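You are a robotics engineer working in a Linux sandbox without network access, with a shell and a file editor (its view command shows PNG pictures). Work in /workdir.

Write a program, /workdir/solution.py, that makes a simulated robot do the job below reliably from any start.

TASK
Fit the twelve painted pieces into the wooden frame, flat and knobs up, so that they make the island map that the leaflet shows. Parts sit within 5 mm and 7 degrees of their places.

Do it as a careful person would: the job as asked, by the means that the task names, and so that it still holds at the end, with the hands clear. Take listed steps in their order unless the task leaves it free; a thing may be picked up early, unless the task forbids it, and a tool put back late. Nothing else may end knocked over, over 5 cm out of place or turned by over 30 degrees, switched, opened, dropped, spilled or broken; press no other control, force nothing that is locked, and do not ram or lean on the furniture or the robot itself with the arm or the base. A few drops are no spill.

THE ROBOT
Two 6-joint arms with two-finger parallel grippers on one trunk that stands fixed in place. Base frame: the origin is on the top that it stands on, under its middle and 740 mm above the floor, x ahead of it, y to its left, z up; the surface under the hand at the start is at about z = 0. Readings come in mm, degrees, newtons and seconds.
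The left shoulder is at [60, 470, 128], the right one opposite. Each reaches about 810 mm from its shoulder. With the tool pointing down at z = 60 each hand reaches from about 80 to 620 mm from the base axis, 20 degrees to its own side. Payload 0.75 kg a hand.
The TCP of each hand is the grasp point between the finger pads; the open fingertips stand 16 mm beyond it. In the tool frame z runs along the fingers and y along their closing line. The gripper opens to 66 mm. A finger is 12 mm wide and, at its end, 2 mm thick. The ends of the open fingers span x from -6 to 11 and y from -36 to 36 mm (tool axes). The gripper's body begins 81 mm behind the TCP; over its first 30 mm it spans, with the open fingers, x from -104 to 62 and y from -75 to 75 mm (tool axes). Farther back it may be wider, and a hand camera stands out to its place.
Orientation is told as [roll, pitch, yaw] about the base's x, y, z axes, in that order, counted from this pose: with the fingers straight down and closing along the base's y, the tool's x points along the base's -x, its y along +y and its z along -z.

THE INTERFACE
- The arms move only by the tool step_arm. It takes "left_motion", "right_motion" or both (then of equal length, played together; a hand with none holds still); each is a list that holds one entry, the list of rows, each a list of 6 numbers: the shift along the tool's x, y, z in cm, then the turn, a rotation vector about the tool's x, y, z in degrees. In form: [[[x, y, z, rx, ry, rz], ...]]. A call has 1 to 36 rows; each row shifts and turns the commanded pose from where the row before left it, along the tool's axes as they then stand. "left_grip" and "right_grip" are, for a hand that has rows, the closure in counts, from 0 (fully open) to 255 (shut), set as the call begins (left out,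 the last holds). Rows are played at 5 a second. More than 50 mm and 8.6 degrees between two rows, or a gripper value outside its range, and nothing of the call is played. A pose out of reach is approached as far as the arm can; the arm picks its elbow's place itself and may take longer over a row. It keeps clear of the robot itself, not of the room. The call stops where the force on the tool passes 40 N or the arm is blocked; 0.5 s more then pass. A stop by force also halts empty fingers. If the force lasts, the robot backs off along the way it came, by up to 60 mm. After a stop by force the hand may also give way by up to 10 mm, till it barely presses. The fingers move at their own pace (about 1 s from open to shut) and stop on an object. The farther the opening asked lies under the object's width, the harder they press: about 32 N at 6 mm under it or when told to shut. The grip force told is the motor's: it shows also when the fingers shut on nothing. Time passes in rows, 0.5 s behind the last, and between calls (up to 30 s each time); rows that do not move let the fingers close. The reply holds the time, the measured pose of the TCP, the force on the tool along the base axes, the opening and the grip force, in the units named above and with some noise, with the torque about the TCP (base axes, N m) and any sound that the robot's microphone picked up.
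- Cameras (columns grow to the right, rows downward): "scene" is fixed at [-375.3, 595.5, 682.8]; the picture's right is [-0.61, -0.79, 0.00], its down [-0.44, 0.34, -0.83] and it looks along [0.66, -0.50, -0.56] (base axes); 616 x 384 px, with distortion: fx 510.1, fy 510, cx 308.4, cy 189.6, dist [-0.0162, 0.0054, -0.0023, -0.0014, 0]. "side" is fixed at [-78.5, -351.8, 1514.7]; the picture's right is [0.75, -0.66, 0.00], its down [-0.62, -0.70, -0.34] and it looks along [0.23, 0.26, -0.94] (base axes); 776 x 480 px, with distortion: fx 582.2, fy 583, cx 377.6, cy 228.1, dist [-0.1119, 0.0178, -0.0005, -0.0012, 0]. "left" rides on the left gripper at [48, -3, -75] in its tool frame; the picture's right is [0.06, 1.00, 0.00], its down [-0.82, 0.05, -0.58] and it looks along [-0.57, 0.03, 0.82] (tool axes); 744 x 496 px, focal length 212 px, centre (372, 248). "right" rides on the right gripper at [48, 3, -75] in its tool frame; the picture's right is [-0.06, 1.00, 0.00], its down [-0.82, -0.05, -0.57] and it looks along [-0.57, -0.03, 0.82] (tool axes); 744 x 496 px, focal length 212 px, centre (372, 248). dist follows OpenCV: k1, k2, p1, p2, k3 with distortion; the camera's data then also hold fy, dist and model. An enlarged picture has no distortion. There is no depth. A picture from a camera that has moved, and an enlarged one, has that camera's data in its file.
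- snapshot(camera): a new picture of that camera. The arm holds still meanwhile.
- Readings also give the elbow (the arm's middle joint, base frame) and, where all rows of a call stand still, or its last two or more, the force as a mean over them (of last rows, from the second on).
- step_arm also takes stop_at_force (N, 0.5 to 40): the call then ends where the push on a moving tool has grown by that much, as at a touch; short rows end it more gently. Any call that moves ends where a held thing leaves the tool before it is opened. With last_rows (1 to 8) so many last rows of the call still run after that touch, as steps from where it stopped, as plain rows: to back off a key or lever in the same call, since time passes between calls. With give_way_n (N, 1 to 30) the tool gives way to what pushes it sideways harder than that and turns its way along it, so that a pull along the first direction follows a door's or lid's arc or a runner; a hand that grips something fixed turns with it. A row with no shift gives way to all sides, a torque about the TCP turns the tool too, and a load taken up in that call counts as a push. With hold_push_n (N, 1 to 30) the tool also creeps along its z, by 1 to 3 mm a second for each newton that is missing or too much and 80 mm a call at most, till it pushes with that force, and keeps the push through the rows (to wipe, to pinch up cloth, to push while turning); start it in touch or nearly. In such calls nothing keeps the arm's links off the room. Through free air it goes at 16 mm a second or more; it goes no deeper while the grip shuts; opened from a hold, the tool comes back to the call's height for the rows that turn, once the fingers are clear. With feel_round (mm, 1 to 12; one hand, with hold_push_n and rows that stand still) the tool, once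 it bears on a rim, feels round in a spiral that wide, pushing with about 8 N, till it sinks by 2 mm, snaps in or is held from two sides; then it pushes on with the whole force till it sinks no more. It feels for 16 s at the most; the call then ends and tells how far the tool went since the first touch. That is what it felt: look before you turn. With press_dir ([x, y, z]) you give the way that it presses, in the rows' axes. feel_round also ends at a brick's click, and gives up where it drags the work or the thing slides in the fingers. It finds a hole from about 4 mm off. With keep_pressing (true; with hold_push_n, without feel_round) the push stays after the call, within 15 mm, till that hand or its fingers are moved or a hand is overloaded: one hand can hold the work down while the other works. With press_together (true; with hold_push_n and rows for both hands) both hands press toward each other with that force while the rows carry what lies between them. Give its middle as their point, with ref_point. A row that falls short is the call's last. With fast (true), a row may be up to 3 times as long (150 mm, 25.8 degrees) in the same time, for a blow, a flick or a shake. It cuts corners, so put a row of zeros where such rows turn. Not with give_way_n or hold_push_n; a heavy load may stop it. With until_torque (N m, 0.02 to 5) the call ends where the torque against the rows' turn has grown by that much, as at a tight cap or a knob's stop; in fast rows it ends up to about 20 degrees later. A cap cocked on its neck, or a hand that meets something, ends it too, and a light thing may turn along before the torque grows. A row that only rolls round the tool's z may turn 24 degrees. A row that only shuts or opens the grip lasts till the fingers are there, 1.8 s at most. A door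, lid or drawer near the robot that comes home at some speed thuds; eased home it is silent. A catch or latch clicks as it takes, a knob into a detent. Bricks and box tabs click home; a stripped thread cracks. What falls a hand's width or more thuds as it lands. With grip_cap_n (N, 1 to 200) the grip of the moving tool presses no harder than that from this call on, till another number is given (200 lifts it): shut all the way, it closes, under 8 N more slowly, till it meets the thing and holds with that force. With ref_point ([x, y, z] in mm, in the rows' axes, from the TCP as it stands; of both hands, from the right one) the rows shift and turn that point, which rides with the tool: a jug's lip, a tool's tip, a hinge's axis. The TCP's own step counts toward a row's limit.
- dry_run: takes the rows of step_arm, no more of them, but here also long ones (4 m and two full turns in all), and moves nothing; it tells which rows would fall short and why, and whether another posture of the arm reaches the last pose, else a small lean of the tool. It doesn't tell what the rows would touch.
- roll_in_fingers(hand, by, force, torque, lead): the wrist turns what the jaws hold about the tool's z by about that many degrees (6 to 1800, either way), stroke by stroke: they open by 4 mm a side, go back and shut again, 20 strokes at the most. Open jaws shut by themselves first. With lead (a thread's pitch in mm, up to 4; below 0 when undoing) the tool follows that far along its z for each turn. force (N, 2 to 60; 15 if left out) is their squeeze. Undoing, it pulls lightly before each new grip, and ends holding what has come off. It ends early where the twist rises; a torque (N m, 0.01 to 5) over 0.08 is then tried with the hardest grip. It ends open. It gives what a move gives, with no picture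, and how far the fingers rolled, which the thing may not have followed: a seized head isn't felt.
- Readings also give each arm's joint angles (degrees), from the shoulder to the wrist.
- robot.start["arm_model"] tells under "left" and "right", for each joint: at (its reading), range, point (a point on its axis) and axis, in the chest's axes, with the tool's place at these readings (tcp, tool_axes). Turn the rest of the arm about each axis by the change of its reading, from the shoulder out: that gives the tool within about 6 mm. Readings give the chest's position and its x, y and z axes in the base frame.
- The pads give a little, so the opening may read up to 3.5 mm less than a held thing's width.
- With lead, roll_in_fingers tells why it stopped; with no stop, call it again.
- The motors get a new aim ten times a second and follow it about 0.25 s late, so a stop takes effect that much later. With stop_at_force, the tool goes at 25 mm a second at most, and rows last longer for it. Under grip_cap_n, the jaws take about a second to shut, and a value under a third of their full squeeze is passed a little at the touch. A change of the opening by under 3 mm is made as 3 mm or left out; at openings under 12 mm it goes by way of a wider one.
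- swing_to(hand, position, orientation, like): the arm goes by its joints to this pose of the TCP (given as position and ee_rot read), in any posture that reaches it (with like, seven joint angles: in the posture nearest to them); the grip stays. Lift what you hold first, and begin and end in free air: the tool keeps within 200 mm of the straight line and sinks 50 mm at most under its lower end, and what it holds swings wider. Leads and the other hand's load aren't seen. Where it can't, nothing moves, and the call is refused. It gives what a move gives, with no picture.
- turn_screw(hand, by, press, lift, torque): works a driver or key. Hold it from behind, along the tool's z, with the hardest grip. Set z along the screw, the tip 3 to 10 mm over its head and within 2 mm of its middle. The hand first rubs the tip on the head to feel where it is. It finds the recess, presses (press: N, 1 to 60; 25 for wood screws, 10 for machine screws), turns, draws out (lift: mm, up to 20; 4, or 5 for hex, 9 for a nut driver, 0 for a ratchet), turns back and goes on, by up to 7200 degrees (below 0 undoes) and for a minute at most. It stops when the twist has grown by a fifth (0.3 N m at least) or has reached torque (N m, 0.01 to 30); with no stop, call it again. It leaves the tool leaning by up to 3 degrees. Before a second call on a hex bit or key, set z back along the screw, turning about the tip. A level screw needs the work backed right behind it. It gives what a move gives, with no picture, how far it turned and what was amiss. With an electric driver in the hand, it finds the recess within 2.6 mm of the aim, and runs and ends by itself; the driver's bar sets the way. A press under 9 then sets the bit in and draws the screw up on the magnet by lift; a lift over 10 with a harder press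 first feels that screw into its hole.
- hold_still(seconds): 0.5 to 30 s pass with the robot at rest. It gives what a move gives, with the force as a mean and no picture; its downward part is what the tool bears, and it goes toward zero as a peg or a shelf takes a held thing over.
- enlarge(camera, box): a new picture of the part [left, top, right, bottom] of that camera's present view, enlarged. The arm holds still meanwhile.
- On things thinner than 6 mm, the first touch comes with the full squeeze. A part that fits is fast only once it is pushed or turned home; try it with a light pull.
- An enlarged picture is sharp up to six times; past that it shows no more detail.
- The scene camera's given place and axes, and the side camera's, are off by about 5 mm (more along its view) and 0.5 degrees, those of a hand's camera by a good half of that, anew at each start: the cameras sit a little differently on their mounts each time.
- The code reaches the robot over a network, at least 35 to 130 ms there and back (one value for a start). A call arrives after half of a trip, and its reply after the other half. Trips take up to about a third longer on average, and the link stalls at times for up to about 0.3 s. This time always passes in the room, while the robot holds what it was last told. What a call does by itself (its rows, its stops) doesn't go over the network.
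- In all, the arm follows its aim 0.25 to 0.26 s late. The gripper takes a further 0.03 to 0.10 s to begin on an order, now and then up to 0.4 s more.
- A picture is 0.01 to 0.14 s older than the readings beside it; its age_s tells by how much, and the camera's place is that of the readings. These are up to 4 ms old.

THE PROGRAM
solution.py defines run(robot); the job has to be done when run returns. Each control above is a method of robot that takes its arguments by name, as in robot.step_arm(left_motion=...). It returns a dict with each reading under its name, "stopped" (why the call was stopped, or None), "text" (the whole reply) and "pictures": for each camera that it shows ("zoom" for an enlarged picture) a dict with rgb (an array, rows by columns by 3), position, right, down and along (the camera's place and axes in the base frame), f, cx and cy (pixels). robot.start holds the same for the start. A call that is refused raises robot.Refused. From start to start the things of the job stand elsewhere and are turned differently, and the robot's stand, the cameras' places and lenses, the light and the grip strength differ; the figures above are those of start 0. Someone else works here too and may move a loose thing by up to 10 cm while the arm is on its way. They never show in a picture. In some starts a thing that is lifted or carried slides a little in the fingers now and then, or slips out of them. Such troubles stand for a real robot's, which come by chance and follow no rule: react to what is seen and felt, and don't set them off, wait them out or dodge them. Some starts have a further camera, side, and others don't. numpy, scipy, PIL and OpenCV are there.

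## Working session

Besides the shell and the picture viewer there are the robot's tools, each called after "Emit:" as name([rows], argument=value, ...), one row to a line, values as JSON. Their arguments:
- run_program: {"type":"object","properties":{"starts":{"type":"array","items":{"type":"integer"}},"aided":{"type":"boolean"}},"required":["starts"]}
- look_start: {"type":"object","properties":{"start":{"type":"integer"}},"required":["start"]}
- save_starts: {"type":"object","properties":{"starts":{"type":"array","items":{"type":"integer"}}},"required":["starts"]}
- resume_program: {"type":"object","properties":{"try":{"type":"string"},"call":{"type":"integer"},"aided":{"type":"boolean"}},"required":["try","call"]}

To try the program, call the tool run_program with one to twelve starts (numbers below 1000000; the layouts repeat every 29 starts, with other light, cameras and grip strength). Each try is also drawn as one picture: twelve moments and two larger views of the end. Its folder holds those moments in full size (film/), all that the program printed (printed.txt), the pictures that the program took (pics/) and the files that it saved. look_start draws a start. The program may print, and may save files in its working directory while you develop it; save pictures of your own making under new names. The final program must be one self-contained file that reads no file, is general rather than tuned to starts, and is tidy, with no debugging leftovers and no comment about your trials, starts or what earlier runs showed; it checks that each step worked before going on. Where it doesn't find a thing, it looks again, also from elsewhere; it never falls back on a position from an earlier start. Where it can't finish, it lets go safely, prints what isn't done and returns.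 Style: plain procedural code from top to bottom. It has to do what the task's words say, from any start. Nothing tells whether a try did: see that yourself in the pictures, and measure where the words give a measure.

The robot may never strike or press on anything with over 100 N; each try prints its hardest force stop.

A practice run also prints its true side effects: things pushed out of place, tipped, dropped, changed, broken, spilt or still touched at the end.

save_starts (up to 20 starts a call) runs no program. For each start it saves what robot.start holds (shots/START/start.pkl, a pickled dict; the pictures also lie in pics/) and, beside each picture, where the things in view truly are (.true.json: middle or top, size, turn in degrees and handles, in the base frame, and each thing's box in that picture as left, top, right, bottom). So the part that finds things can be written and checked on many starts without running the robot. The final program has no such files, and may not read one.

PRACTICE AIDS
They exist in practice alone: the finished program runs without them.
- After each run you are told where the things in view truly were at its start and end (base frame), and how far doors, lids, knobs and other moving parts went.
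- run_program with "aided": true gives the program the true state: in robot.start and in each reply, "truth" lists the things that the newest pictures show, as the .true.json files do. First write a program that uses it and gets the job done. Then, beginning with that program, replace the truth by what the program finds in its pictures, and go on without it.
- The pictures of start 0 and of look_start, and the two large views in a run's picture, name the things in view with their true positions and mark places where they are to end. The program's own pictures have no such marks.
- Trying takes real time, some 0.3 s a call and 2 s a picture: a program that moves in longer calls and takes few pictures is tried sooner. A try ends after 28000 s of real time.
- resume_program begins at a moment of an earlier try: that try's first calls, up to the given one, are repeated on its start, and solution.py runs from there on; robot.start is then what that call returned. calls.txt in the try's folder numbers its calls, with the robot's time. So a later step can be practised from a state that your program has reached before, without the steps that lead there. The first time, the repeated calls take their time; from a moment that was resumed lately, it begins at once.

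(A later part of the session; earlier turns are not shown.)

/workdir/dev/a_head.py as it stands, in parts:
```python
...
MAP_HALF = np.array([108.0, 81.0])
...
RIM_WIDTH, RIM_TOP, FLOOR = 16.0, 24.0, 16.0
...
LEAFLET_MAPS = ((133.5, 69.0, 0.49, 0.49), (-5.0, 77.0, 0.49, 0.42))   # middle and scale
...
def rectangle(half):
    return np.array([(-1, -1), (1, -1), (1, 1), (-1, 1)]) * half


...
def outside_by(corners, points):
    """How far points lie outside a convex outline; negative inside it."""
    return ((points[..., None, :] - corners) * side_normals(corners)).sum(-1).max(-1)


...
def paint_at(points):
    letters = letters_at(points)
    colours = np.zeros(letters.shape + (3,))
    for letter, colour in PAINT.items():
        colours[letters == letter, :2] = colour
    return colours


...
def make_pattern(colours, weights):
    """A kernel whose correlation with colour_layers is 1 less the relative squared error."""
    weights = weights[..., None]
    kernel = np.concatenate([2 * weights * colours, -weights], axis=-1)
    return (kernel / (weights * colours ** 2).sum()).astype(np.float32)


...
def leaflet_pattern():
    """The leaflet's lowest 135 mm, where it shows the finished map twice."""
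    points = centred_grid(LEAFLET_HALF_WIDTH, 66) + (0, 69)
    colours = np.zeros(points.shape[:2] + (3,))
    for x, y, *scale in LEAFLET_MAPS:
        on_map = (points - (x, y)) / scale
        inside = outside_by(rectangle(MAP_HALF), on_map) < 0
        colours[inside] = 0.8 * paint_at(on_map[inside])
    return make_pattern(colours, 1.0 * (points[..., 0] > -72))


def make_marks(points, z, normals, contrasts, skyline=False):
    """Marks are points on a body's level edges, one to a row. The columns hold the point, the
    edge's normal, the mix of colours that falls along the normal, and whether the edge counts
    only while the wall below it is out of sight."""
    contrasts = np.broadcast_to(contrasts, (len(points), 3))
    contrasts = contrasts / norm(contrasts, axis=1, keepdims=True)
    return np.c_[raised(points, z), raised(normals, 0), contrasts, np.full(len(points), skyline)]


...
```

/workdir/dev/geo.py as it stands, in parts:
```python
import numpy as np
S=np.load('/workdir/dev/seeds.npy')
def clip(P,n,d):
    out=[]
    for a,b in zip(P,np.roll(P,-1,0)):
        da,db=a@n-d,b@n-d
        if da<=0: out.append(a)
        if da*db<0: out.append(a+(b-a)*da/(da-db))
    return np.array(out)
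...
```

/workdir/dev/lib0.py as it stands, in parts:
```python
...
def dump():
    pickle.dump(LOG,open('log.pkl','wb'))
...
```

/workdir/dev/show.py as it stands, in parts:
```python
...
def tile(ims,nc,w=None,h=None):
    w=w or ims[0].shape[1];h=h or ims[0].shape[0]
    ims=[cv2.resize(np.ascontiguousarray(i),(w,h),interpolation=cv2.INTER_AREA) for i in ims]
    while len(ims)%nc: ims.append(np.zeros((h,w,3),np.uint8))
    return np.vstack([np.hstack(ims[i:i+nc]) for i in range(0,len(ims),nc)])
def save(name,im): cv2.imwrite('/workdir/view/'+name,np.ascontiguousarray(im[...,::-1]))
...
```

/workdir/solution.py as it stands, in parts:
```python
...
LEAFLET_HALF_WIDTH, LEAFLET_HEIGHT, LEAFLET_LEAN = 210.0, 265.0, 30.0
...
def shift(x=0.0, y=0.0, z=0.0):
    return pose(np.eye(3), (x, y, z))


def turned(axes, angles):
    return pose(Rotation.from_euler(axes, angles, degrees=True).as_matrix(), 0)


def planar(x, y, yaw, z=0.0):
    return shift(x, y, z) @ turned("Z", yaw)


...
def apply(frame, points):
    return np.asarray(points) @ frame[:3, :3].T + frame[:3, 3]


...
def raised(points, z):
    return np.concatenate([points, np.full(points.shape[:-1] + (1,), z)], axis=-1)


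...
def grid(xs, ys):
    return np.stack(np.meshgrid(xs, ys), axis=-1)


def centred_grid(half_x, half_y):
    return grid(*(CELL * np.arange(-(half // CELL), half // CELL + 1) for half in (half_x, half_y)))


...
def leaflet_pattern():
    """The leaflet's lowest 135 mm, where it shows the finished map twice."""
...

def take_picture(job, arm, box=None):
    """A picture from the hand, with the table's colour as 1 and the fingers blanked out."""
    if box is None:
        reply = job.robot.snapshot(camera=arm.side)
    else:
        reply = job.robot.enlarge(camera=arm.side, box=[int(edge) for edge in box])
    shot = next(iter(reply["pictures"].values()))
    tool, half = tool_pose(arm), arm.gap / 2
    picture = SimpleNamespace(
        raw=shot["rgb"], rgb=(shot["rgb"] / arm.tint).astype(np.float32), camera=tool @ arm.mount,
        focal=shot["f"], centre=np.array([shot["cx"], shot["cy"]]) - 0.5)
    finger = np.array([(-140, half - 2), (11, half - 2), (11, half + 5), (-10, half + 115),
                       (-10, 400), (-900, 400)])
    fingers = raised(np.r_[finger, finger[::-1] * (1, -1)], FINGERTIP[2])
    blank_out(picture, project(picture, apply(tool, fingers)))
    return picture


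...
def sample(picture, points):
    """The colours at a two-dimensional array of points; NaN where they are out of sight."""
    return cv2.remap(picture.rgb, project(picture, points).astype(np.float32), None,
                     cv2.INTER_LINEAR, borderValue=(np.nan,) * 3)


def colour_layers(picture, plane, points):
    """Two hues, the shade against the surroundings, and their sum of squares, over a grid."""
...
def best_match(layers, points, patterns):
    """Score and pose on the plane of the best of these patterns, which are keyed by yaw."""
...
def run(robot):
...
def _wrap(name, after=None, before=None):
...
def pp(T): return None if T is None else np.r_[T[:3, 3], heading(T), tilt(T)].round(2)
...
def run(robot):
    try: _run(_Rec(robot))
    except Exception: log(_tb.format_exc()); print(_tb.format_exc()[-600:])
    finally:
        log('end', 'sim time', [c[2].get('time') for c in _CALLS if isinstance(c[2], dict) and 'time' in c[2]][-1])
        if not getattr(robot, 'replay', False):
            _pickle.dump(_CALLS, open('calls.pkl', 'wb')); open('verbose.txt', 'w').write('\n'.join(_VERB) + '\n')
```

```bash
cd /workdir && cat dev/e_job.py dev/tail.py dev/build.py dev/replay.py dev/truth.py dev/show.py; cat runs/010_start0/verbose.txt | head -150
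```

```text
def begin(robot):
    return SimpleNamespace(
        robot=robot, arms=[make_arm(robot.start, "left", 1), make_arm(robot.start, "right", -1)],
        pieces=[make_piece(index) for index in range(len(SEEDS))],
        frame=None, leaflet=None, wall=np.inf, errors=np.zeros(30))


def run(robot):
    job = begin(robot)
    for arm in job.arms:
        park(job, arm)
        measure_tint(job, arm)
    for arm in job.arms:
        calibrate(job, arm)
    find_leaflet(job, job.arms[1])
    survey(job)
    report(job)


# ================= development only
import pickle as _pickle, time as _time, traceback as _tb, functools as _ft
np.set_printoptions(linewidth=200, suppress=True, precision=2)
_CALLS = []; _N = [0]; _T0 = _time.time(); _JOB = [None]; _VERB = []
def log(*a): _VERB.append(f'[{_N[0]} {_time.time()-_T0:.0f}s] ' + ' '.join(str(np.round(x, 2)) if isinstance(x, (float, np.ndarray)) else str(x) for x in a))
class _Rec:
    def __init__(s, robot): s._r = robot; s.start = robot.start; s.Refused = robot.Refused; _CALLS.append(('start', {}, _strip(robot.start)))
    def __getattr__(s, name):
        def call(**kw):
            _N[0] += 1
            try: r = getattr(s._r, name)(**kw)
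            except s.Refused as e: _CALLS.append((name, kw, str(e))); raise
            _CALLS.append((name, kw, _strip(r)))
            if 'reach' in r.get('text', '') or 'short' in r.get('text', '') or 'clear' in r.get('text', '') or 'sound' in r.get('text', '').lower(): log('TEXT', [l for l in r['text'].split('\n') if not l.startswith(('left_', 'right_', 'time', 'chest'))])
            return r
        return call
def _strip(r):
    r = dict(r); r['pictures'] = {k: {a: b for a, b in p.items() if a != 'rgb'} for k, p in r.get('pictures', {}).items()}; return r
def _wrap(name, after=None, before=None):
    f = globals()[name]
    def g(*a, **k):
        n = _N[0]
        if before: before(*a, **k)
        try: r = f(*a, **k)
        except Trouble as e: log(name, 'TROUBLE', e); raise
        if after: after(r, _N[0] - n, *a, **k)
        return r
    globals()[name] = g
def pp(T): return None if T is None else np.r_[T[:3, 3], heading(T), tilt(T)].round(2)
def ps(s): return None if s is None else (pp(s.pose), int(s.count), round(float(s.share), 2))
_wrap('begin', lambda r, n, *a: _JOB.__setitem__(0, r))
_wrap('match_frame', lambda r, n, *a: log('match_frame', r[0], pp(r[1])))
_wrap('sight_frame', lambda r, n, *a: log('sight_frame', ps(r), r and np.sqrt(np.diag(r.covariance))))
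_wrap('calibrate', lambda r, n, job, arm: log('calibrated', arm.side, job.errors.reshape(2, -1), pp(job.frame), arm.tint, '\n', np.array([untwist(inv(tool_pose(arm, j) @ arm.mount @ inv(c)) @ job.frame) for j, c, w in arm.sightings])))
_wrap('find_leaflet', lambda r, n, job, arm: log('leaflet', pp(job.leaflet @ shift(y=96.5))))
_wrap('candidates', lambda r, n, *a: log('cands', [(round(s, 2), p.index, pp(g)[[0, 1, 3]].round().tolist()) for s, p, g in r[:8]]))
_wrap('fit_loose', lambda r, n, job, pics, piece, g: log('fit_loose', piece.index, ps(r)))
_wrap('settle', lambda r, n, job, arm, goal, slack, *a, **k: log('settle', r, n, slack, miss_of(arm, goal, tool_pose(arm))))
def report(job):
    for p in job.pieces:
        if p.pose is not None: log(p.index, apply(p.pose, [*(p.outline.max(0) + p.outline.min(0)) / 2, 0]), heading(p.pose))
#EXTRA
_run = run
def run(robot):
    try: _run(_Rec(robot))
    except Exception: log(_tb.format_exc()); print(_tb.format_exc()[-600:])
    finally:
        log('end', 'sim time', [c[2].get('time') for c in _CALLS if isinstance(c[2], dict) and 'time' in c[2]][-1])
        if not getattr(robot, 'replay', False):
            _pickle.dump(_CALLS, open('calls.pkl', 'wb')); open('verbose.txt', 'w').write('\n'.join(_VERB) + '\n')
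import sys,os
os.chdir('/workdir')
s=''.join(open(f'dev/{n}.py').read() for n in('a_head','b_arm','c_see','d_find','e_job')).replace('@MAP@',open('dev/paint2.txt').read())
open('dev/clean.py','w').write(s)
if 'final' not in sys.argv:
    t=open('dev/tail.py').read().replace('#EXTRA',''.join(open(f'dev/{a}').read() for a in ['extra.py']+sys.argv[1:] if os.path.exists(f'dev/{a}')))
    s+=t
open('solution.py','w').write(s)
import sys,pickle,glob,cv2,numpy as np,importlib.util,os
class Refused(Exception): pass
class End(BaseException): pass
class Replay:
    replay=True;Refused=Refused
    def __init__(s,d,stop=None):
        s.d=d;s.calls=pickle.load(open(d+'/calls.pkl','rb'));s.n=0;s.stop=stop or len(s.calls)-1;s.start=s.load(0)
    def load(s,n):
        r=dict(s.calls[n][2]);r['pictures']={k:dict(p,rgb=cv2.imread(f'{s.d}/pics/{n:03d}_{k}.png')[...,::-1].copy()) for k,p in r['pictures'].items()};return r
    def __getattr__(s,name):
        def call(**kw):
            s.n+=1
            if s.n>s.stop or s.calls[s.n][0]!=name: raise End(f'{s.n} {name}')
            if isinstance(s.calls[s.n][2],str): raise Refused(s.calls[s.n][2])
            return s.load(s.n)
        return call
def load(path='/workdir/solution.py'):
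    sp=importlib.util.spec_from_file_location('sol',path);m=importlib.util.module_from_spec(sp);sp.loader.exec_module(m);return m
def replay(d,stop=None,m=None):
    m=m or load()
    try: m.run(Replay(d,stop))
    except End as e: print('replay ended',e)
    return m
if __name__=='__main__':
    m=replay(sys.argv[1],int(sys.argv[2]) if len(sys.argv)>2 else None);print('\n'.join(m._VERB))
import pickle,json,numpy as np,glob
def start(s): return pickle.load(open(f'/workdir/shots/{s}/start.pkl','rb'))
SIZES=[(54,52),(64,61),(66,50),(59,60),(51,63),(68,59),(70,58),(52,62),(64,58),(66,50),(66,69),(63,46)]
def things(s):
    out={};pcs={}
    for f in sorted(glob.glob(f'/workdir/shots/{s}/pics/*.true.json')):
        T=json.load(open(f))['things'];last=-1
        for t in T:
            if t['name']=='map piece':
                c=[i for i in range(last+1,12) if tuple(round(v) for v in t['size'][:2])==SIZES[i]]
                if c:
                    last=c[0]
                    n=sum(x['name']=='map piece' for x in T)
                    if last not in pcs or n==12: pcs[last]=t
            else: out[t['name']]=t
    return out,pcs
def fproj(pic,P):
    d=P-pic['position'];z=d@pic['along'];x=d@pic['right']/z;y=d@pic['down']/z
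    if 'dist' in pic:
        k1,k2,p1,p2,k3=pic['dist'];r=x*x+y*y;g=1+k1*r+k2*r*r
        x,y=x*g+2*p1*x*y+p2*(r+2*x*x),y*g+p1*(r+2*y*y)+2*p2*x*y
    return np.stack([pic['cx']+pic['f']*x-.5,pic['cy']+pic.get('fy',pic['f'])*y-.5],-1)
import pickle,cv2,numpy as np,sys
def tile(ims,nc,w=None,h=None):
    w=w or ims[0].shape[1];h=h or ims[0].shape[0]
    ims=[cv2.resize(np.ascontiguousarray(i),(w,h),interpolation=cv2.INTER_AREA) for i in ims]
    while len(ims)%nc: ims.append(np.zeros((h,w,3),np.uint8))
    return np.vstack([np.hstack(ims[i:i+nc]) for i in range(0,len(ims),nc)])
def save(name,im): cv2.imwrite('/workdir/view/'+name,np.ascontiguousarray(im[...,::-1]))
def plot(series,w=620,h=400,title='',xl=None,yl=None):
    im=np.full((h,w,3),255,np.uint8)
    X=np.concatenate([np.asarray(s[0],float) for s in series]);Y=np.concatenate([np.asarray(s[1],float) for s in series])
    x0,x1=xl or (X.min(),X.max()+1e-9);y0,y1=yl or (Y.min(),Y.max()+1e-9)
    f=lambda x,y:(int(45+(x-x0)/(x1-x0)*(w-55)),int(h-25-(y-y0)/(y1-y0)*(h-45)))
    def ticks(a,b):
        s=10**np.floor(np.log10((b-a)/4));s*=[k for k in(1,2,5,10) if (b-a)/(s*k)<11][0];return np.arange(np.ceil(a/s)*s,b,s)
    for x in ticks(x0,x1): cv2.line(im,f(x,y0),f(x,y1),(220,220,220));cv2.putText(im,f'{round(x,6):g}',(f(x,y0)[0]-12,h-8),0,.4,(0,0,0))
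    for y in ticks(y0,y1): cv2.line(im,f(x0,y),f(x1,y),(220,220,220));cv2.putText(im,f'{round(y,6):g}',(2,f(x0,y)[1]+4),0,.4,(0,0,0))
    cols=[(220,0,0),(0,150,0),(0,0,220),(200,130,0),(150,0,150),(0,150,150)]
    for k,s in enumerate(series):
        pts=[f(x,y) for x,y in zip(s[0],s[1])]
        if len(s)<3: cv2.polylines(im,[np.array(pts)],False,cols[k%6],1,cv2.LINE_AA)
        for p in pts: cv2.circle(im,p,2,cols[k%6],-1)
    cv2.putText(im,title,(50,14),0,.5,(0,0,0))
    return imcat: runs/010_start0/verbose.txt: No such file or directory
```

```bash
cd /workdir && ls -la runs/010_start0 runs/010_start0/* | head -120; cat runs/010_start0/printed.txt
```

```text
-rw-r--r-- 1 agent agent    1347 Jan  1  1970 runs/010_start0/calls.txt
-rw-r--r-- 1 agent agent 1452204 Jan  1  1970 runs/010_start0/film.png
-rw-r--r-- 1 agent agent     469 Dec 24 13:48 runs/010_start0/printed.txt
-rw-r--r-- 1 agent agent   47553 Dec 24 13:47 runs/010_start0/solution.py

runs/010_start0:
total 1492
drwxr-xr-x  4 agent agent    4096 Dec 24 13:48 .
drwxr-xr-x 11 agent agent    4096 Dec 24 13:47 ..
-rw-r--r--  1 agent agent    1347 Jan  1  1970 calls.txt
drwxr-xr-x  2 agent agent    4096 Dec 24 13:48 film
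-rw-r--r--  1 agent agent 1452204 Jan  1  1970 film.png
drwxr-xr-x  2 agent agent    4096 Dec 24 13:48 pics
-rw-r--r--  1 agent agent     469 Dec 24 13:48 printed.txt
-rw-r--r--  1 agent agent   47553 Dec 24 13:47 solution.py

runs/010_start0/film:
total 2952
drwxr-xr-x 2 agent agent   4096 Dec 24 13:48 .
drwxr-xr-x 4 agent agent   4096 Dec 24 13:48 ..
-rw-r--r-- 1 agent agent 259912 Jan  1  1970 00_0s.png
-rw-r--r-- 1 agent agent 250247 Jan  1  1970 01_7s.png
-rw-r--r-- 1 agent agent 236936 Jan  1  1970 02_21s.png
-rw-r--r-- 1 agent agent 234459 Jan  1  1970 03_27s.png
-rw-r--r-- 1 agent agent 234883 Jan  1  1970 04_35s.png
-rw-r--r-- 1 agent agent 250404 Jan  1  1970 05_52s.png
-rw-r--r-- 1 agent agent 250246 Jan  1  1970 06_60s.png
-rw-r--r-- 1 agent agent 250412 Jan  1  1970 07_72s.png
-rw-r--r-- 1 agent agent 250574 Jan  1  1970 08_81s.png
-rw-r--r-- 1 agent agent 245972 Jan  1  1970 09_88s.png
-rw-r--r-- 1 agent agent 250681 Jan  1  1970 10_100s.png
-rw-r--r-- 1 agent agent 265882 Jan  1  1970 11_106s.png

runs/010_start0/pics:
total 18176
drwxr-xr-x 2 agent agent   4096 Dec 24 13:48 .
drwxr-xr-x 4 agent agent   4096 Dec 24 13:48 ..
-rw-r--r-- 1 agent agent    194 Jan  1  1970 000_left.json
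-rw-r--r-- 1 agent agent 514752 Jan  1  1970 000_left.png
-rw-r--r-- 1 agent agent    197 Jan  1  1970 000_right.json
-rw-r--r-- 1 agent agent 519905 Jan  1  1970 000_right.png
-rw-r--r-- 1 agent agent    277 Jan  1  1970 000_scene.json
-rw-r--r-- 1 agent agent 360163 Jan  1  1970 000_scene.png
-rw-r--r-- 1 agent agent    276 Jan  1  1970 000_side.json
-rw-r--r-- 1 agent agent 541665 Jan  1  1970 000_side.png
-rw-r--r-- 1 agent agent    192 Jan  1  1970 002_left.json
-rw-r--r-- 1 agent agent 507707 Jan  1  1970 002_left.png
-rw-r--r-- 1 agent agent    196 Jan  1  1970 005_right.json
-rw-r--r-- 1 agent agent 490630 Jan  1  1970 005_right.png
-rw-r--r-- 1 agent agent    195 Jan  1  1970 008_left.json
-rw-r--r-- 1 agent agent 530133 Jan  1  1970 008_left.png
-rw-r--r-- 1 agent agent    197 Jan  1  1970 009_zoom.json
-rw-r--r-- 1 agent agent 537713 Jan  1  1970 009_zoom.png
-rw-r--r-- 1 agent agent    195 Jan  1  1970 013_left.json
-rw-r--r-- 1 agent agent 510170 Jan  1  1970 013_left.png
-rw-r--r-- 1 agent agent    195 Jan  1  1970 014_zoom.json
-rw-r--r-- 1 agent agent 472966 Jan  1  1970 014_zoom.png
-rw-r--r-- 1 agent agent    197 Jan  1  1970 018_left.json
-rw-r--r-- 1 agent agent 499536 Jan  1  1970 018_left.png
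-rw-r--r-- 1 agent agent    197 Jan  1  1970 019_zoom.json
-rw-r--r-- 1 agent agent 456617 Jan  1  1970 019_zoom.png
-rw-r--r-- 1 agent agent    197 Jan  1  1970 023_left.json
-rw-r--r-- 1 agent agent 505752 Jan  1  1970 023_left.png
-rw-r--r-- 1 agent agent    197 Jan  1  1970 024_zoom.json
-rw-r--r-- 1 agent agent 467133 Jan  1  1970 024_zoom.png
-rw-r--r-- 1 agent agent    193 Jan  1  1970 029_left.json
-rw-r--r-- 1 agent agent 513879 Jan  1  1970 029_left.png
-rw-r--r-- 1 agent agent    195 Jan  1  1970 030_zoom.json
-rw-r--r-- 1 agent agent 448365 Jan  1  1970 030_zoom.png
-rw-r--r-- 1 agent agent    192 Jan  1  1970 034_left.json
-rw-r--r-- 1 agent agent 515812 Jan  1  1970 034_left.png
-rw-r--r-- 1 agent agent    189 Jan  1  1970 035_zoom.json
-rw-r--r-- 1 agent agent 465609 Jan  1  1970 035_zoom.png
-rw-r--r-- 1 agent agent    195 Jan  1  1970 038_left.json
-rw-r--r-- 1 agent agent 516357 Jan  1  1970 038_left.png
-rw-r--r-- 1 agent agent    195 Jan  1  1970 039_zoom.json
-rw-r--r-- 1 agent agent 463188 Jan  1  1970 039_zoom.png
-rw-r--r-- 1 agent agent    193 Jan  1  1970 044_right.json
-rw-r--r-- 1 agent agent 561859 Jan  1  1970 044_right.png
-rw-r--r-- 1 agent agent    194 Jan  1  1970 045_zoom.json
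-rw-r--r-- 1 agent agent 533632 Jan  1  1970 045_zoom.png
-rw-r--r-- 1 agent agent    194 Jan  1  1970 049_right.json
-rw-r--r-- 1 agent agent 527045 Jan  1  1970 049_right.png
-rw-r--r-- 1 agent agent    195 Jan  1  1970 050_zoom.json
-rw-r--r-- 1 agent agent 462655 Jan  1  1970 050_zoom.png
-rw-r--r-- 1 agent agent    199 Jan  1  1970 054_right.json
-rw-r--r-- 1 agent agent 510924 Jan  1  1970 054_right.png
-rw-r--r-- 1 agent agent    199 Jan  1  1970 055_zoom.json
-rw-r--r-- 1 agent agent 460445 Jan  1  1970 055_zoom.png
-rw-r--r-- 1 agent agent    200 Jan  1  1970 059_right.json
-rw-r--r-- 1 agent agent 514991 Jan  1  1970 059_right.png
-rw-r--r-- 1 agent agent    200 Jan  1  1970 060_zoom.json
-rw-r--r-- 1 agent agent 468544 Jan  1  1970 060_zoom.png
-rw-r--r-- 1 agent agent    198 Jan  1  1970 065_right.json
-rw-r--r-- 1 agent agent 504300 Jan  1  1970 065_right.png
-rw-r--r-- 1 agent agent    198 Jan  1  1970 066_zoom.json
-rw-r--r-- 1 agent agent 452808 Jan  1  1970 066_zoom.png
-rw-r--r-- 1 agent agent    197 Jan  1  1970 070_right.json
-rw-r--r-- 1 agent agent 544526 Jan  1  1970 070_right.png
-rw-r--r-- 1 agent agent    197 Jan  1  1970 071_zoom.json
-rw-r--r-- 1 agent agent 480478 Jan  1  1970 071_zoom.png
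-rw-r--r-- 1 agent agent    194 Jan  1  1970 075_right.json
-rw-r--r-- 1 agent agent 524487 Jan  1  1970 075_right.png
-rw-r--r-- 1 agent agent    193 Jan  1  1970 076_zoom.json
-rw-r--r-- 1 agent agent 466728 Jan  1  1970 076_zoom.png
-rw-r--r-- 1 agent agent    196 Jan  1  1970 079_right.json
-rw-r--r-- 1 agent agent 505822 Jan  1  1970 079_right.png
-rw-r--r-- 1 agent agent    196 Jan  1  1970 083_right.json
-rw-r--r-- 1 agent agent 502029 Jan  1  1970 083_right.png
-rw-r--r-- 1 agent agent    194 Jan  1  1970 086_right.json
-rw-r--r-- 1 agent agent 523514 Jan  1  1970 086_right.png
Traceback (most recent call last):
  File "solution.py", line 1011, in run
    try: _run(_Rec(robot))
         ~~~~^^^^^^^^^^^^^
  File "solution.py", line 962, in run
    find_leaflet(job, job.arms[1])
    ~~~~~~~~~~~~^^^^^^^^^^^^^^^^^^
  File "solution.py", line 990, in g
    try: r = f(*a, **k)
             ~^^^^^^^^^
  File "solution.py", line 857, in find_leaflet
    raise Trouble("the leaflet is not in sight")
<run_path>.Trouble: the leaflet is not in sight
```

```bash
cd /workdir && sed -i "s/if not getattr(robot, 'replay', False):/if type(robot).__name__ != 'Replay':/" dev/tail.py && ls runs/008_start1 runs/009_start3 && python3 -c "
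import sys;sys.path.insert(0,'dev')
from show import *
ims=[cv2.imread(f'runs/010_start0/pics/{n}_right.png')[...,::-1] for n in ('079','083','086','044')]
save('a.png',tile(ims,2))
" && python3 dev/build.py
```

```text
runs/008_start1:
calls.txt
film
film.png
log.pkl
pics
printed.txt
solution.py

runs/009_start3:
calls.txt
film
film.png
log.pkl
pics
printed.txt
solution.py
```

View /workdir/view/a.png

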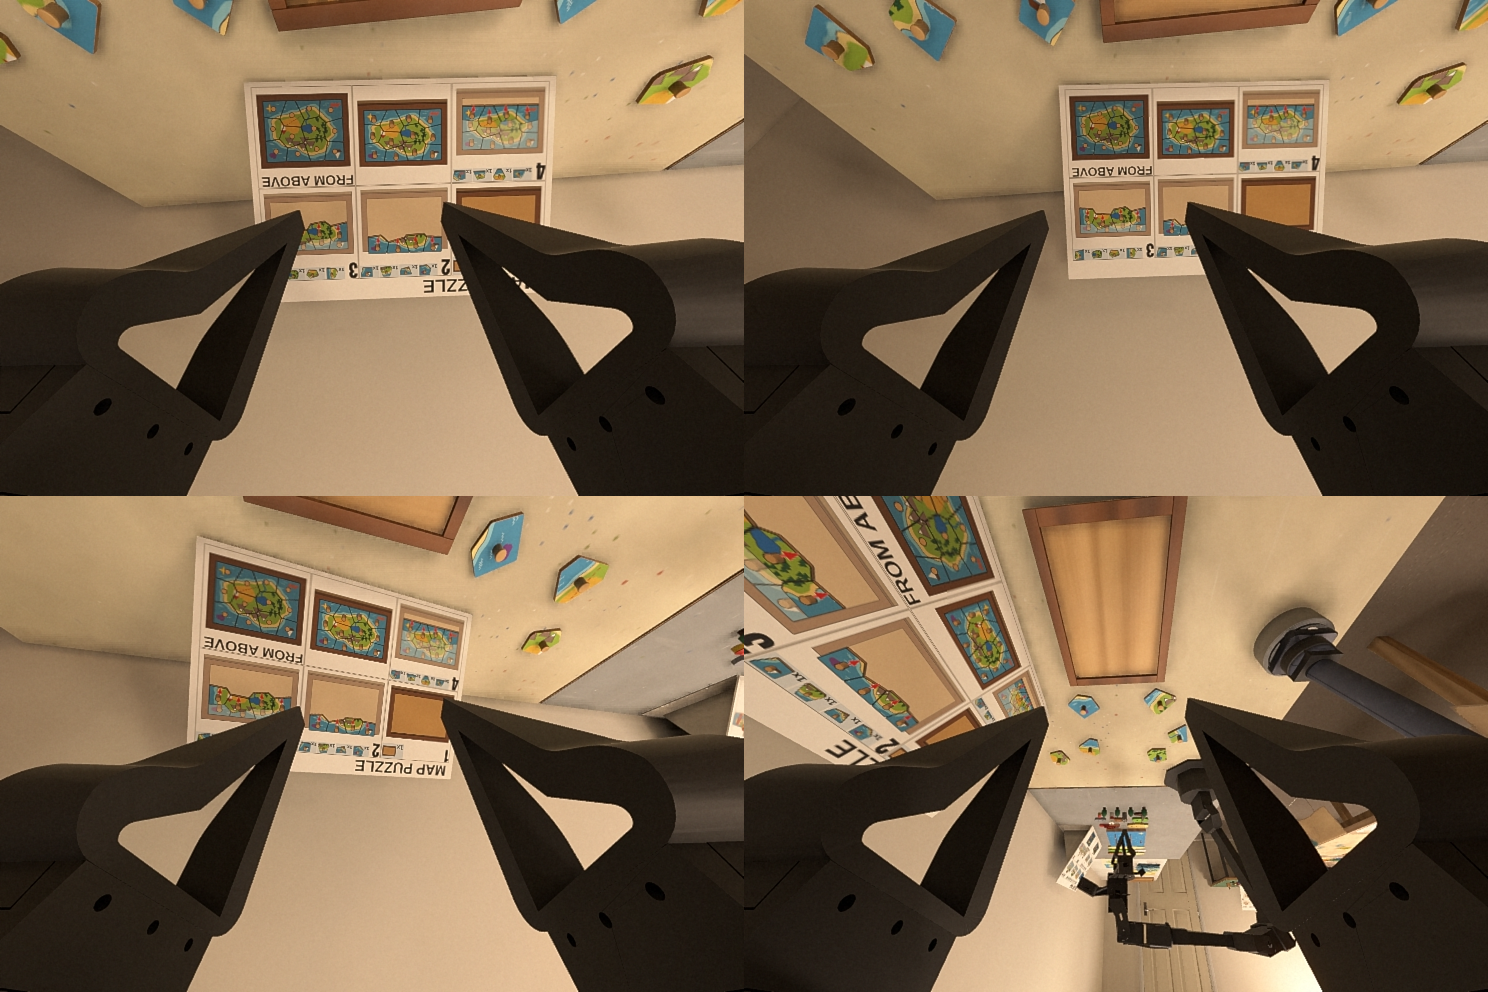

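Emit:
run_program(starts=[0])

```text
start 0: the program ran to its end; ended at 106 s after 72 calls; force stops 0; side effects: none; picture: runs/011_start0/film.png
truly, at the start (base frame, mm): map piece middle [378.0, -249.0, 14.0], turned 56.0 degrees; map piece middle [213.0, 127.0, 14.0], turned -134.0 degrees; map piece middle [212.0, -441.0, 14.0], turned -15.0 degrees; map piece middle [389.0, 131.0, 14.0], turned 35.0 degrees; map piece middle [374.0, -400.0, 14.0], turned -146.0 degrees; map piece middle [200.0, 339.0, 14.0], turned 96.0 degrees; map piece middle [505.0, 339.0, 14.0], turned 92.0 degrees; map piece middle [391.0, -522.0, 14.0], turned -152.0 degrees; map piece middle [126.0, -212.0, 14.0], turned 90.0 degrees; map piece middle [153.0, 248.0, 14.0], turned -76.0 degrees; map piece middle [398.0, 288.0, 14.0], turned -24.0 degrees; map piece middle [170.0, -320.0, 14.0], turned -142.0 degrees; puzzle frame middle [307.0, -60.0, 12.0], turned -90.0 degrees; map puzzle leaflet middle [564.0, -55.0, 133.0], turned -94.0 degrees
truly, at the end (base frame, mm): map piece middle [378.0, -249.0, 14.0], turned 56.0 degrees; map piece middle [213.0, 127.0, 14.0], turned -134.0 degrees; map piece middle [212.0, -441.0, 14.0], turned -15.0 degrees; map piece middle [389.0, 131.0, 14.0], turned 35.0 degrees; map piece middle [374.0, -400.0, 14.0], turned -146.0 degrees; map piece middle [200.0, 339.0, 14.0], turned 96.0 degrees; map piece middle [505.0, 339.0, 14.0], turned 92.0 degrees; map piece middle [391.0, -522.0, 14.0], turned -152.0 degrees; map piece middle [126.0, -212.0, 14.0], turned 90.0 degrees; map piece middle [153.0, 248.0, 14.0], turned -76.0 degrees; map piece middle [398.0, 288.0, 14.0], turned -24.0 degrees; map piece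 middle [170.0, -320.0, 14.0], turned -142.0 degrees; map puzzle leaflet middle [564.0, -55.0, 133.0], turned -94.0 degrees; puzzle frame middle [307.0, -60.0, 12.0], turned -90.0 degrees; model tree middle [287.0, 738.0, 22.0], turned -90.0 degrees; model tree middle [347.0, 738.0, 22.0], turned -90.0 degrees
Traceback (most recent call last):
  File "solution.py", line 1011, in run
    try: _run(_Rec(robot))
         ~~~~^^^^^^^^^^^^^
  File "solution.py", line 962, in run
    find_leaflet(job, job.arms[1])
    ~~~~~~~~~~~~^^^^^^^^^^^^^^^^^^
  File "solution.py", line 990, in g
    try: r = f(*a, **k)
             ~^^^^^^^^^
  File "solution.py", line 857, in find_leaflet
    raise Trouble("the leaflet is not in sight")
<run_path>.Trouble: the leaflet is not in sight
```

```bash
cd /workdir && cat runs/011_start0/verbose.txt; cat runs/011_start0/calls.txt | head -30; python3 dev/replay.py runs/011_start0 | tail -5
```

```text
[8 5s] match_frame 0.61 [318. -81.   0. -90.   0.]
[8 5s] sight_frame (array([317.53, -80.36,  -0.06, -90.28,   2.57]), 1443, 0.88) [0.23 0.09 0.32 0.22 0.1  0.07]
[12 7s] sight_frame (array([299.7 , -60.23,   1.66, -90.32,   0.39]), 994, 0.97) [0.11 0.15 0.19 0.13 0.15 0.07]
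[16 9s] sight_frame None None
[20 11s] sight_frame (array([291.34, -63.15,  -0.56, -94.54,   1.41]), 524, 0.99) [0.1  0.21 0.27 0.22 0.14 0.09]
[25 14s] sight_frame (array([297.75, -63.18,   0.18, -90.42,   0.13]), 643, 0.99) [0.45 0.1  0.38 0.33 0.23 0.09]
[29 16s] sight_frame (array([297.18, -62.9 ,  -0.59, -90.32,   0.09]), 692, 1.0) [0.47 0.15 0.21 0.2  0.2  0.18]
[33 17s] sight_frame (array([297.77, -63.07,   0.2 , -90.31,   0.12]), 618, 1.0) [0.2  0.17 0.52 0.55 0.37 0.12]
[33 18s] calibrated left [[ 0.   -0.17 -0.62 -0.85  2.77 -0.46 -0.   -0.   -0.22  0.3   0.34 -6.45 -0.1   0.04 -0.25]
 [ 0.    0.   -0.    0.   -0.    0.   -0.    0.    0.   -0.    0.   -0.    0.    0.    0.  ]] [297.69 -62.86   0.   -90.33   0.  ] [217.69 191.38 144.81] 
 [[-0.21 -0.01  0.31 -0.07 -0.05  0.06]
 [ 0.   -0.3   0.09  0.    0.1   0.01]
 [ 0.01 -0.01 -0.29 -0.09 -0.03  0.02]
 [ 0.11  0.05 -0.18 -0.07 -0.03  0.02]
 [ 0.08  0.29  0.27 -0.03 -0.03 -0.07]
 [-0.17 -0.06 -0.19  0.13  0.04 -0.03]]
[38 20s] match_frame 0.85 [294. -60.   0. -90.   0.]
[38 20s] sight_frame (array([292.73, -59.86,  -0.18, -89.11,   2.2 ]), 1354, 0.94) [0.18 0.07 0.26 0.24 0.15 0.06]
[42 23s] sight_frame (array([310.12, -59.32,   0.03, -89.19,   0.36]), 782, 0.98) [0.18 0.36 0.42 0.19 0.36 0.08]
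[46 25s] sight_frame (array([303.96, -67.59,  -0.19, -88.45,   1.11]), 626, 0.98) [0.22 0.23 0.32 0.5  0.18 0.08]
[50 27s] sight_frame None None
[55 31s] sight_frame (array([306.97, -58.03,  -0.07, -89.36,   0.24]), 629, 0.99) [0.63 0.1  0.56 0.49 0.24 0.08]
[59 32s] sight_frame (array([305.91, -58.6 ,   0.38, -89.46,   0.04]), 644, 1.0) [0.55 0.83 2.7  0.56 1.26 0.37]
[63 35s] sight_frame (array([306.52, -58.1 ,  -0.02, -89.42,   0.02]), 650, 0.99) [0.19 0.14 0.54 0.54 0.33 0.11]
[63 35s] calibrated right [[ 0.92 -0.16 -0.59 -0.85  2.76 -0.46  0.08  0.5  -0.24  0.3   0.34 -6.47 -0.1   0.04 -0.25]
 [ 1.26 -0.07  0.04 -2.04 -1.23  0.51 -0.08 -0.5   0.29  0.91 -0.35 -1.15 -0.01 -0.24 -0.08]] [306.29 -58.4    0.   -89.41   0.  ] [195.06 162.11 121.84] 
 [[ 0.16  0.04  0.09 -0.01  0.06 -0.01]
 [-0.11 -0.03 -0.01 -0.04 -0.05 -0.02]
 [-0.19  0.04  0.07 -0.04 -0.03 -0.  ]
 [-0.03 -0.05  0.16 -0.19  0.   -0.01]
 [-0.03  0.27 -0.23 -0.05 -0.06  0.03]
 [ 0.1  -0.19 -0.01  0.01 -0.   -0.01]]
[72 43s] find_leaflet TROUBLE the leaflet is not in sight
[72 43s] Traceback (most recent call last):
  File "solution.py", line 1011, in run
    try: _run(_Rec(robot))
         ~~~~^^^^^^^^^^^^^
  File "solution.py", line 962, in run
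    find_leaflet(job, job.arms[1])
    ~~~~~~~~~~~~^^^^^^^^^^^^^^^^^^
  File "solution.py", line 990, in g
    try: r = f(*a, **k)
             ~^^^^^^^^^
  File "solution.py", line 857, in find_leaflet
    raise Trouble("the leaflet is not in sight")
<run_path>.Trouble: the leaflet is not in sight

[72 43s] end sim time 105.6
1 3.0 s step_arm
2 3.1 s snapshot
3 6.9 s step_arm
4 7.0 s snapshot
5 10.4 s step_arm
6 11.2 s step_arm
7 11.4 s snapshot
8 11.5 s enlarge
9 15.4 s step_arm
10 16.2 s step_arm
11 16.3 s snapshot
12 16.4 s enlarge
13 21.2 s step_arm
14 22.0 s step_arm
15 22.1 s snapshot
16 22.2 s enlarge
17 25.7 s step_arm
18 26.5 s step_arm
19 26.6 s snapshot
20 26.6 s enlarge
21 34.8 s step_arm
22 37.6 s step_arm
23 38.4 s step_arm
24 38.4 s snapshot
25 38.5 s enlarge
26 42.3 s step_arm
27 43.1 s step_arm
28 43.2 s snapshot
29 43.3 s enlarge
30 46.1 s step_arm
    r=dict(s.calls[n][2]);r['pictures']={k:dict(p,rgb=cv2.imread(f'{s.d}/pics/{n:03d}_{k}.png')[...,::-1].copy()) for k,p in r['pictures'].items()};return r
                                                      ~~~~~~~~~~~~~~~~~~~~~~~~~~~~~~~~~~~~~~~~~^^^^^^^^^^
TypeError: 'NoneType' object is not subscriptable

[4 0s] end sim time 6.9[ WARN:0@0.709] global loadsave.cpp:275 findDecoder imread_('runs/011_start0/pics/004_right.png'): can't open/read file: check file path/integrity
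```

```bash
cd /workdir && cat > dev/replay.py <<'E'
import sys,pickle,glob,cv2,numpy as np,importlib.util,os,re
class Refused(Exception): pass
class End(BaseException): pass
class Replay:
    Refused=Refused
    def __init__(s,d,stop=None):
        s.d=d;s.calls=pickle.load(open(d+'/calls.pkl','rb'));s.n=0;s.stop=stop or len(s.calls)-1
        files=sorted(glob.glob(d+'/pics/*.png'),key=lambda f:int(os.path.basename(f).split('_')[0]))
        groups={}
        for f in files: groups.setdefault(int(os.path.basename(f).split('_')[0]),{})[os.path.basename(f)[:-4].split('_',1)[1]]=f
        order=[n for n,c in enumerate(s.calls) if isinstance(c[2],dict) and c[2]['pictures']]
        s.files=dict(zip(order,[groups[k] for k in sorted(groups)]));s.start=s.load(0)
    def load(s,n):
        r=dict(s.calls[n][2]);r['pictures']={k:dict(p,rgb=cv2.imread(s.files[n][k])[...,::-1].copy()) for k,p in r['pictures'].items()};return r
    def __getattr__(s,name):
        def call(**kw):
            s.n+=1
            if s.n>s.stop or s.calls[s.n][0]!=name: raise End(f'{s.n} {name}')
            if isinstance(s.calls[s.n][2],str): raise Refused(s.calls[s.n][2])
            return s.load(s.n)
        return call
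def load(path='/workdir/solution.py'):
    sp=importlib.util.spec_from_file_location('sol',path);m=importlib.util.module_from_spec(sp);sp.loader.exec_module(m);return m
def replay(d,stop=None,m=None):
    m=m or load()
    try: m.run(Replay(d,stop))
    except End as e: print('replay ended',e)
    return m
if __name__=='__main__':
    m=replay(sys.argv[1],int(sys.argv[2]) if len(sys.argv)>2 else None);print('\n'.join(m._VERB))
E
cat > /tmp/l1.py <<'E'
import sys;sys.path.insert(0,'/workdir/dev')
from replay import *
from show import *
m=load();pics=[]
m._wrap('take_picture',lambda r,n,*a:pics.append(r))
replay('/workdir/runs/011_start0',None,m)
job=m._JOB[0]
pickle.dump((pics[-3:],job.frame),open('/tmp/lp.pkl','wb'))
E
python3 /tmp/l1.py; cat > /tmp/l2.py <<'E'
import sys;sys.path.insert(0,'/workdir/dev')
from replay import *
from show import *
m=load();globals().update({k:v for k,v in vars(m).items() if not k.startswith('_') and k not in('run',)})
pics,frame=pickle.load(open('/tmp/lp.pkl','rb'))
pattern, points = {0: leaflet_pattern()}, centred_grid(380, 66) + (0, 69)
ims=[]
for picture in pics:
    found=[]
    for behind, yaw in product(range(100, 260, 6), range(-12, 13, 2)):
        foot = frame @ planar(0, behind, yaw)
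        layers = colour_layers(picture, foot @ turned("X", 90 - LEAFLET_LEAN), points)
        score, place = best_match(layers, points, pattern)
        found.append((score,behind,yaw,place[0,3]))
    print(sorted(found)[-3:])
    s,b,y,x=max(found)
    foot=frame@planar(0,b,y)@shift(x)
    P=grid(np.arange(-230,230,.5),np.arange(150,-10,-.5))
    ims.append(np.nan_to_num(sample(picture,apply(foot@turned('X',60),raised(P,0)))*170).clip(0,255).astype(np.uint8))
    print(pp(foot@shift(y=96.5)))
k=pattern[0][::-1];ims.append((128+k[...,:3]/abs(k[...,:3]).max()*127).astype(np.uint8))
save('a.png',tile(ims,1))
E
python3 /tmp/l2.py
```

```text
Traceback (most recent call last):
  File "/workdir/solution.py", line 1011, in run
    try: _run(_Rec(robot))
         ~~~~^^^^^^^^^^^^^
  File "/workdir/solution.py", line 962, in run
    find_leaflet(job, job.arms[1])
    ~~~~~~~~~~~~^^^^^^^^^^^^^^^^^^
  File "/workdir/solution.py", line 990, in g
    try: r = f(*a, **k)
             ~^^^^^^^^^
  File "/workdir/solution.py", line 857, in find_leaflet
    raise Trouble("the leaflet is not in sight")
sol.Trouble: the leaflet is not in sight

[(0.0016766786575317383, 154, -6, np.float64(123.0)), (0.02319324016571045, 160, -6, np.float64(-12.0)), (0.21215283870697021, 160, -4, np.float64(-9.0))]
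[563.15 -53.53   0.   -93.41   0.  ]
[(0.011313676834106445, 160, -2, np.float64(-9.0)), (0.07487213611602783, 160, -6, np.float64(-12.0)), (0.22189068794250488, 160, -4, np.float64(-9.0))]
[563.15 -53.53   0.   -93.41   0.  ]
[(0.0050089359283447266, 160, -2, np.float64(-6.0)), (0.01715409755706787, 160, -6, np.float64(-12.0)), (0.23736560344696045, 160, -4, np.float64(-9.0))]
[563.15 -53.53   0.   -93.41   0.  ]
```

View /workdir/view/a.png

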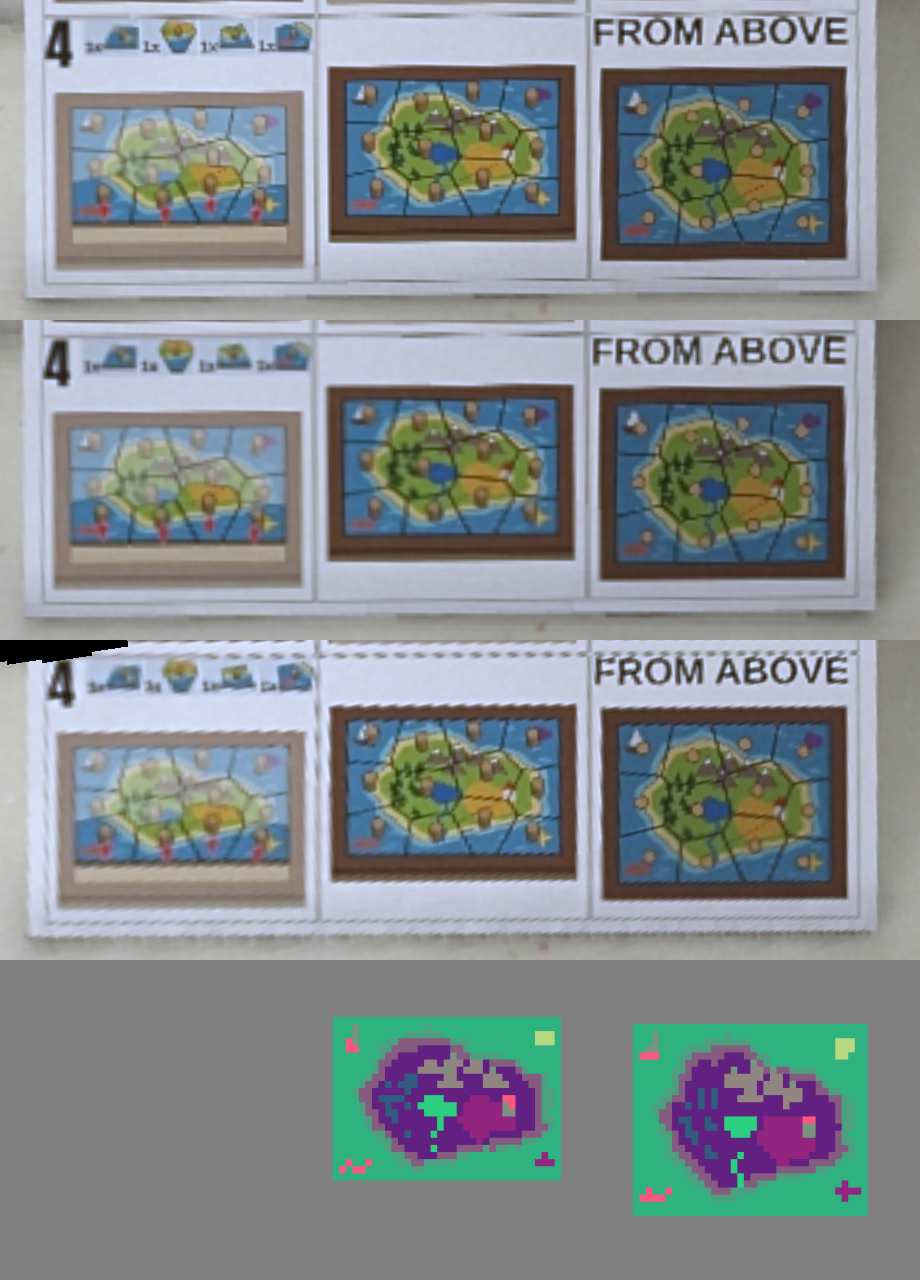

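```bash
cd /workdir && python3 - <<'E'
s=open('dev/a_head.py').read()
old=s[s.index("    colours = np.zeros(points.shape[:2] + (3,))\n    for x, y, *scale"):s.index("def make_marks")]
new='''    colours, weights = np.zeros(points.shape[:2] + (3,)), np.zeros(points.shape[:2])
    for x, y, *scale in LEAFLET_MAPS:
        on_map = (points - (x, y)) / scale
        outside = outside_by(rectangle(MAP_HALF), on_map)
        colours[outside < RIM_WIDTH], weights[outside < RIM_WIDTH] = (0.4, 0.0, -0.2), 1
        colours[outside < 0] = 0.8 * paint_at(on_map[outside < 0]) + (0, 0.08, 0)
    return make_pattern(colours, weights)


'''
open('dev/a_head.py','w').write(s.replace(old,new))
E
python3 dev/build.py; python3 /tmp/l2.py
```

```text
[(0.27200847864151, 154, -2, np.float64(-9.0)), (0.3093939423561096, 160, -6, np.float64(-12.0)), (0.5262767672538757, 160, -4, np.float64(-9.0))]
[563.15 -53.53   0.   -93.41   0.  ]
[(0.31341230869293213, 160, -2, np.float64(-9.0)), (0.3543296456336975, 160, -6, np.float64(-12.0)), (0.5239970684051514, 160, -4, np.float64(-9.0))]
[563.15 -53.53   0.   -93.41   0.  ]
[(0.29314589500427246, 160, -6, np.float64(-12.0)), (0.3102227449417114, 160, -2, np.float64(-6.0)), (0.544016420841217, 160, -4, np.float64(-9.0))]
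[563.15 -53.53   0.   -93.41   0.  ]
```

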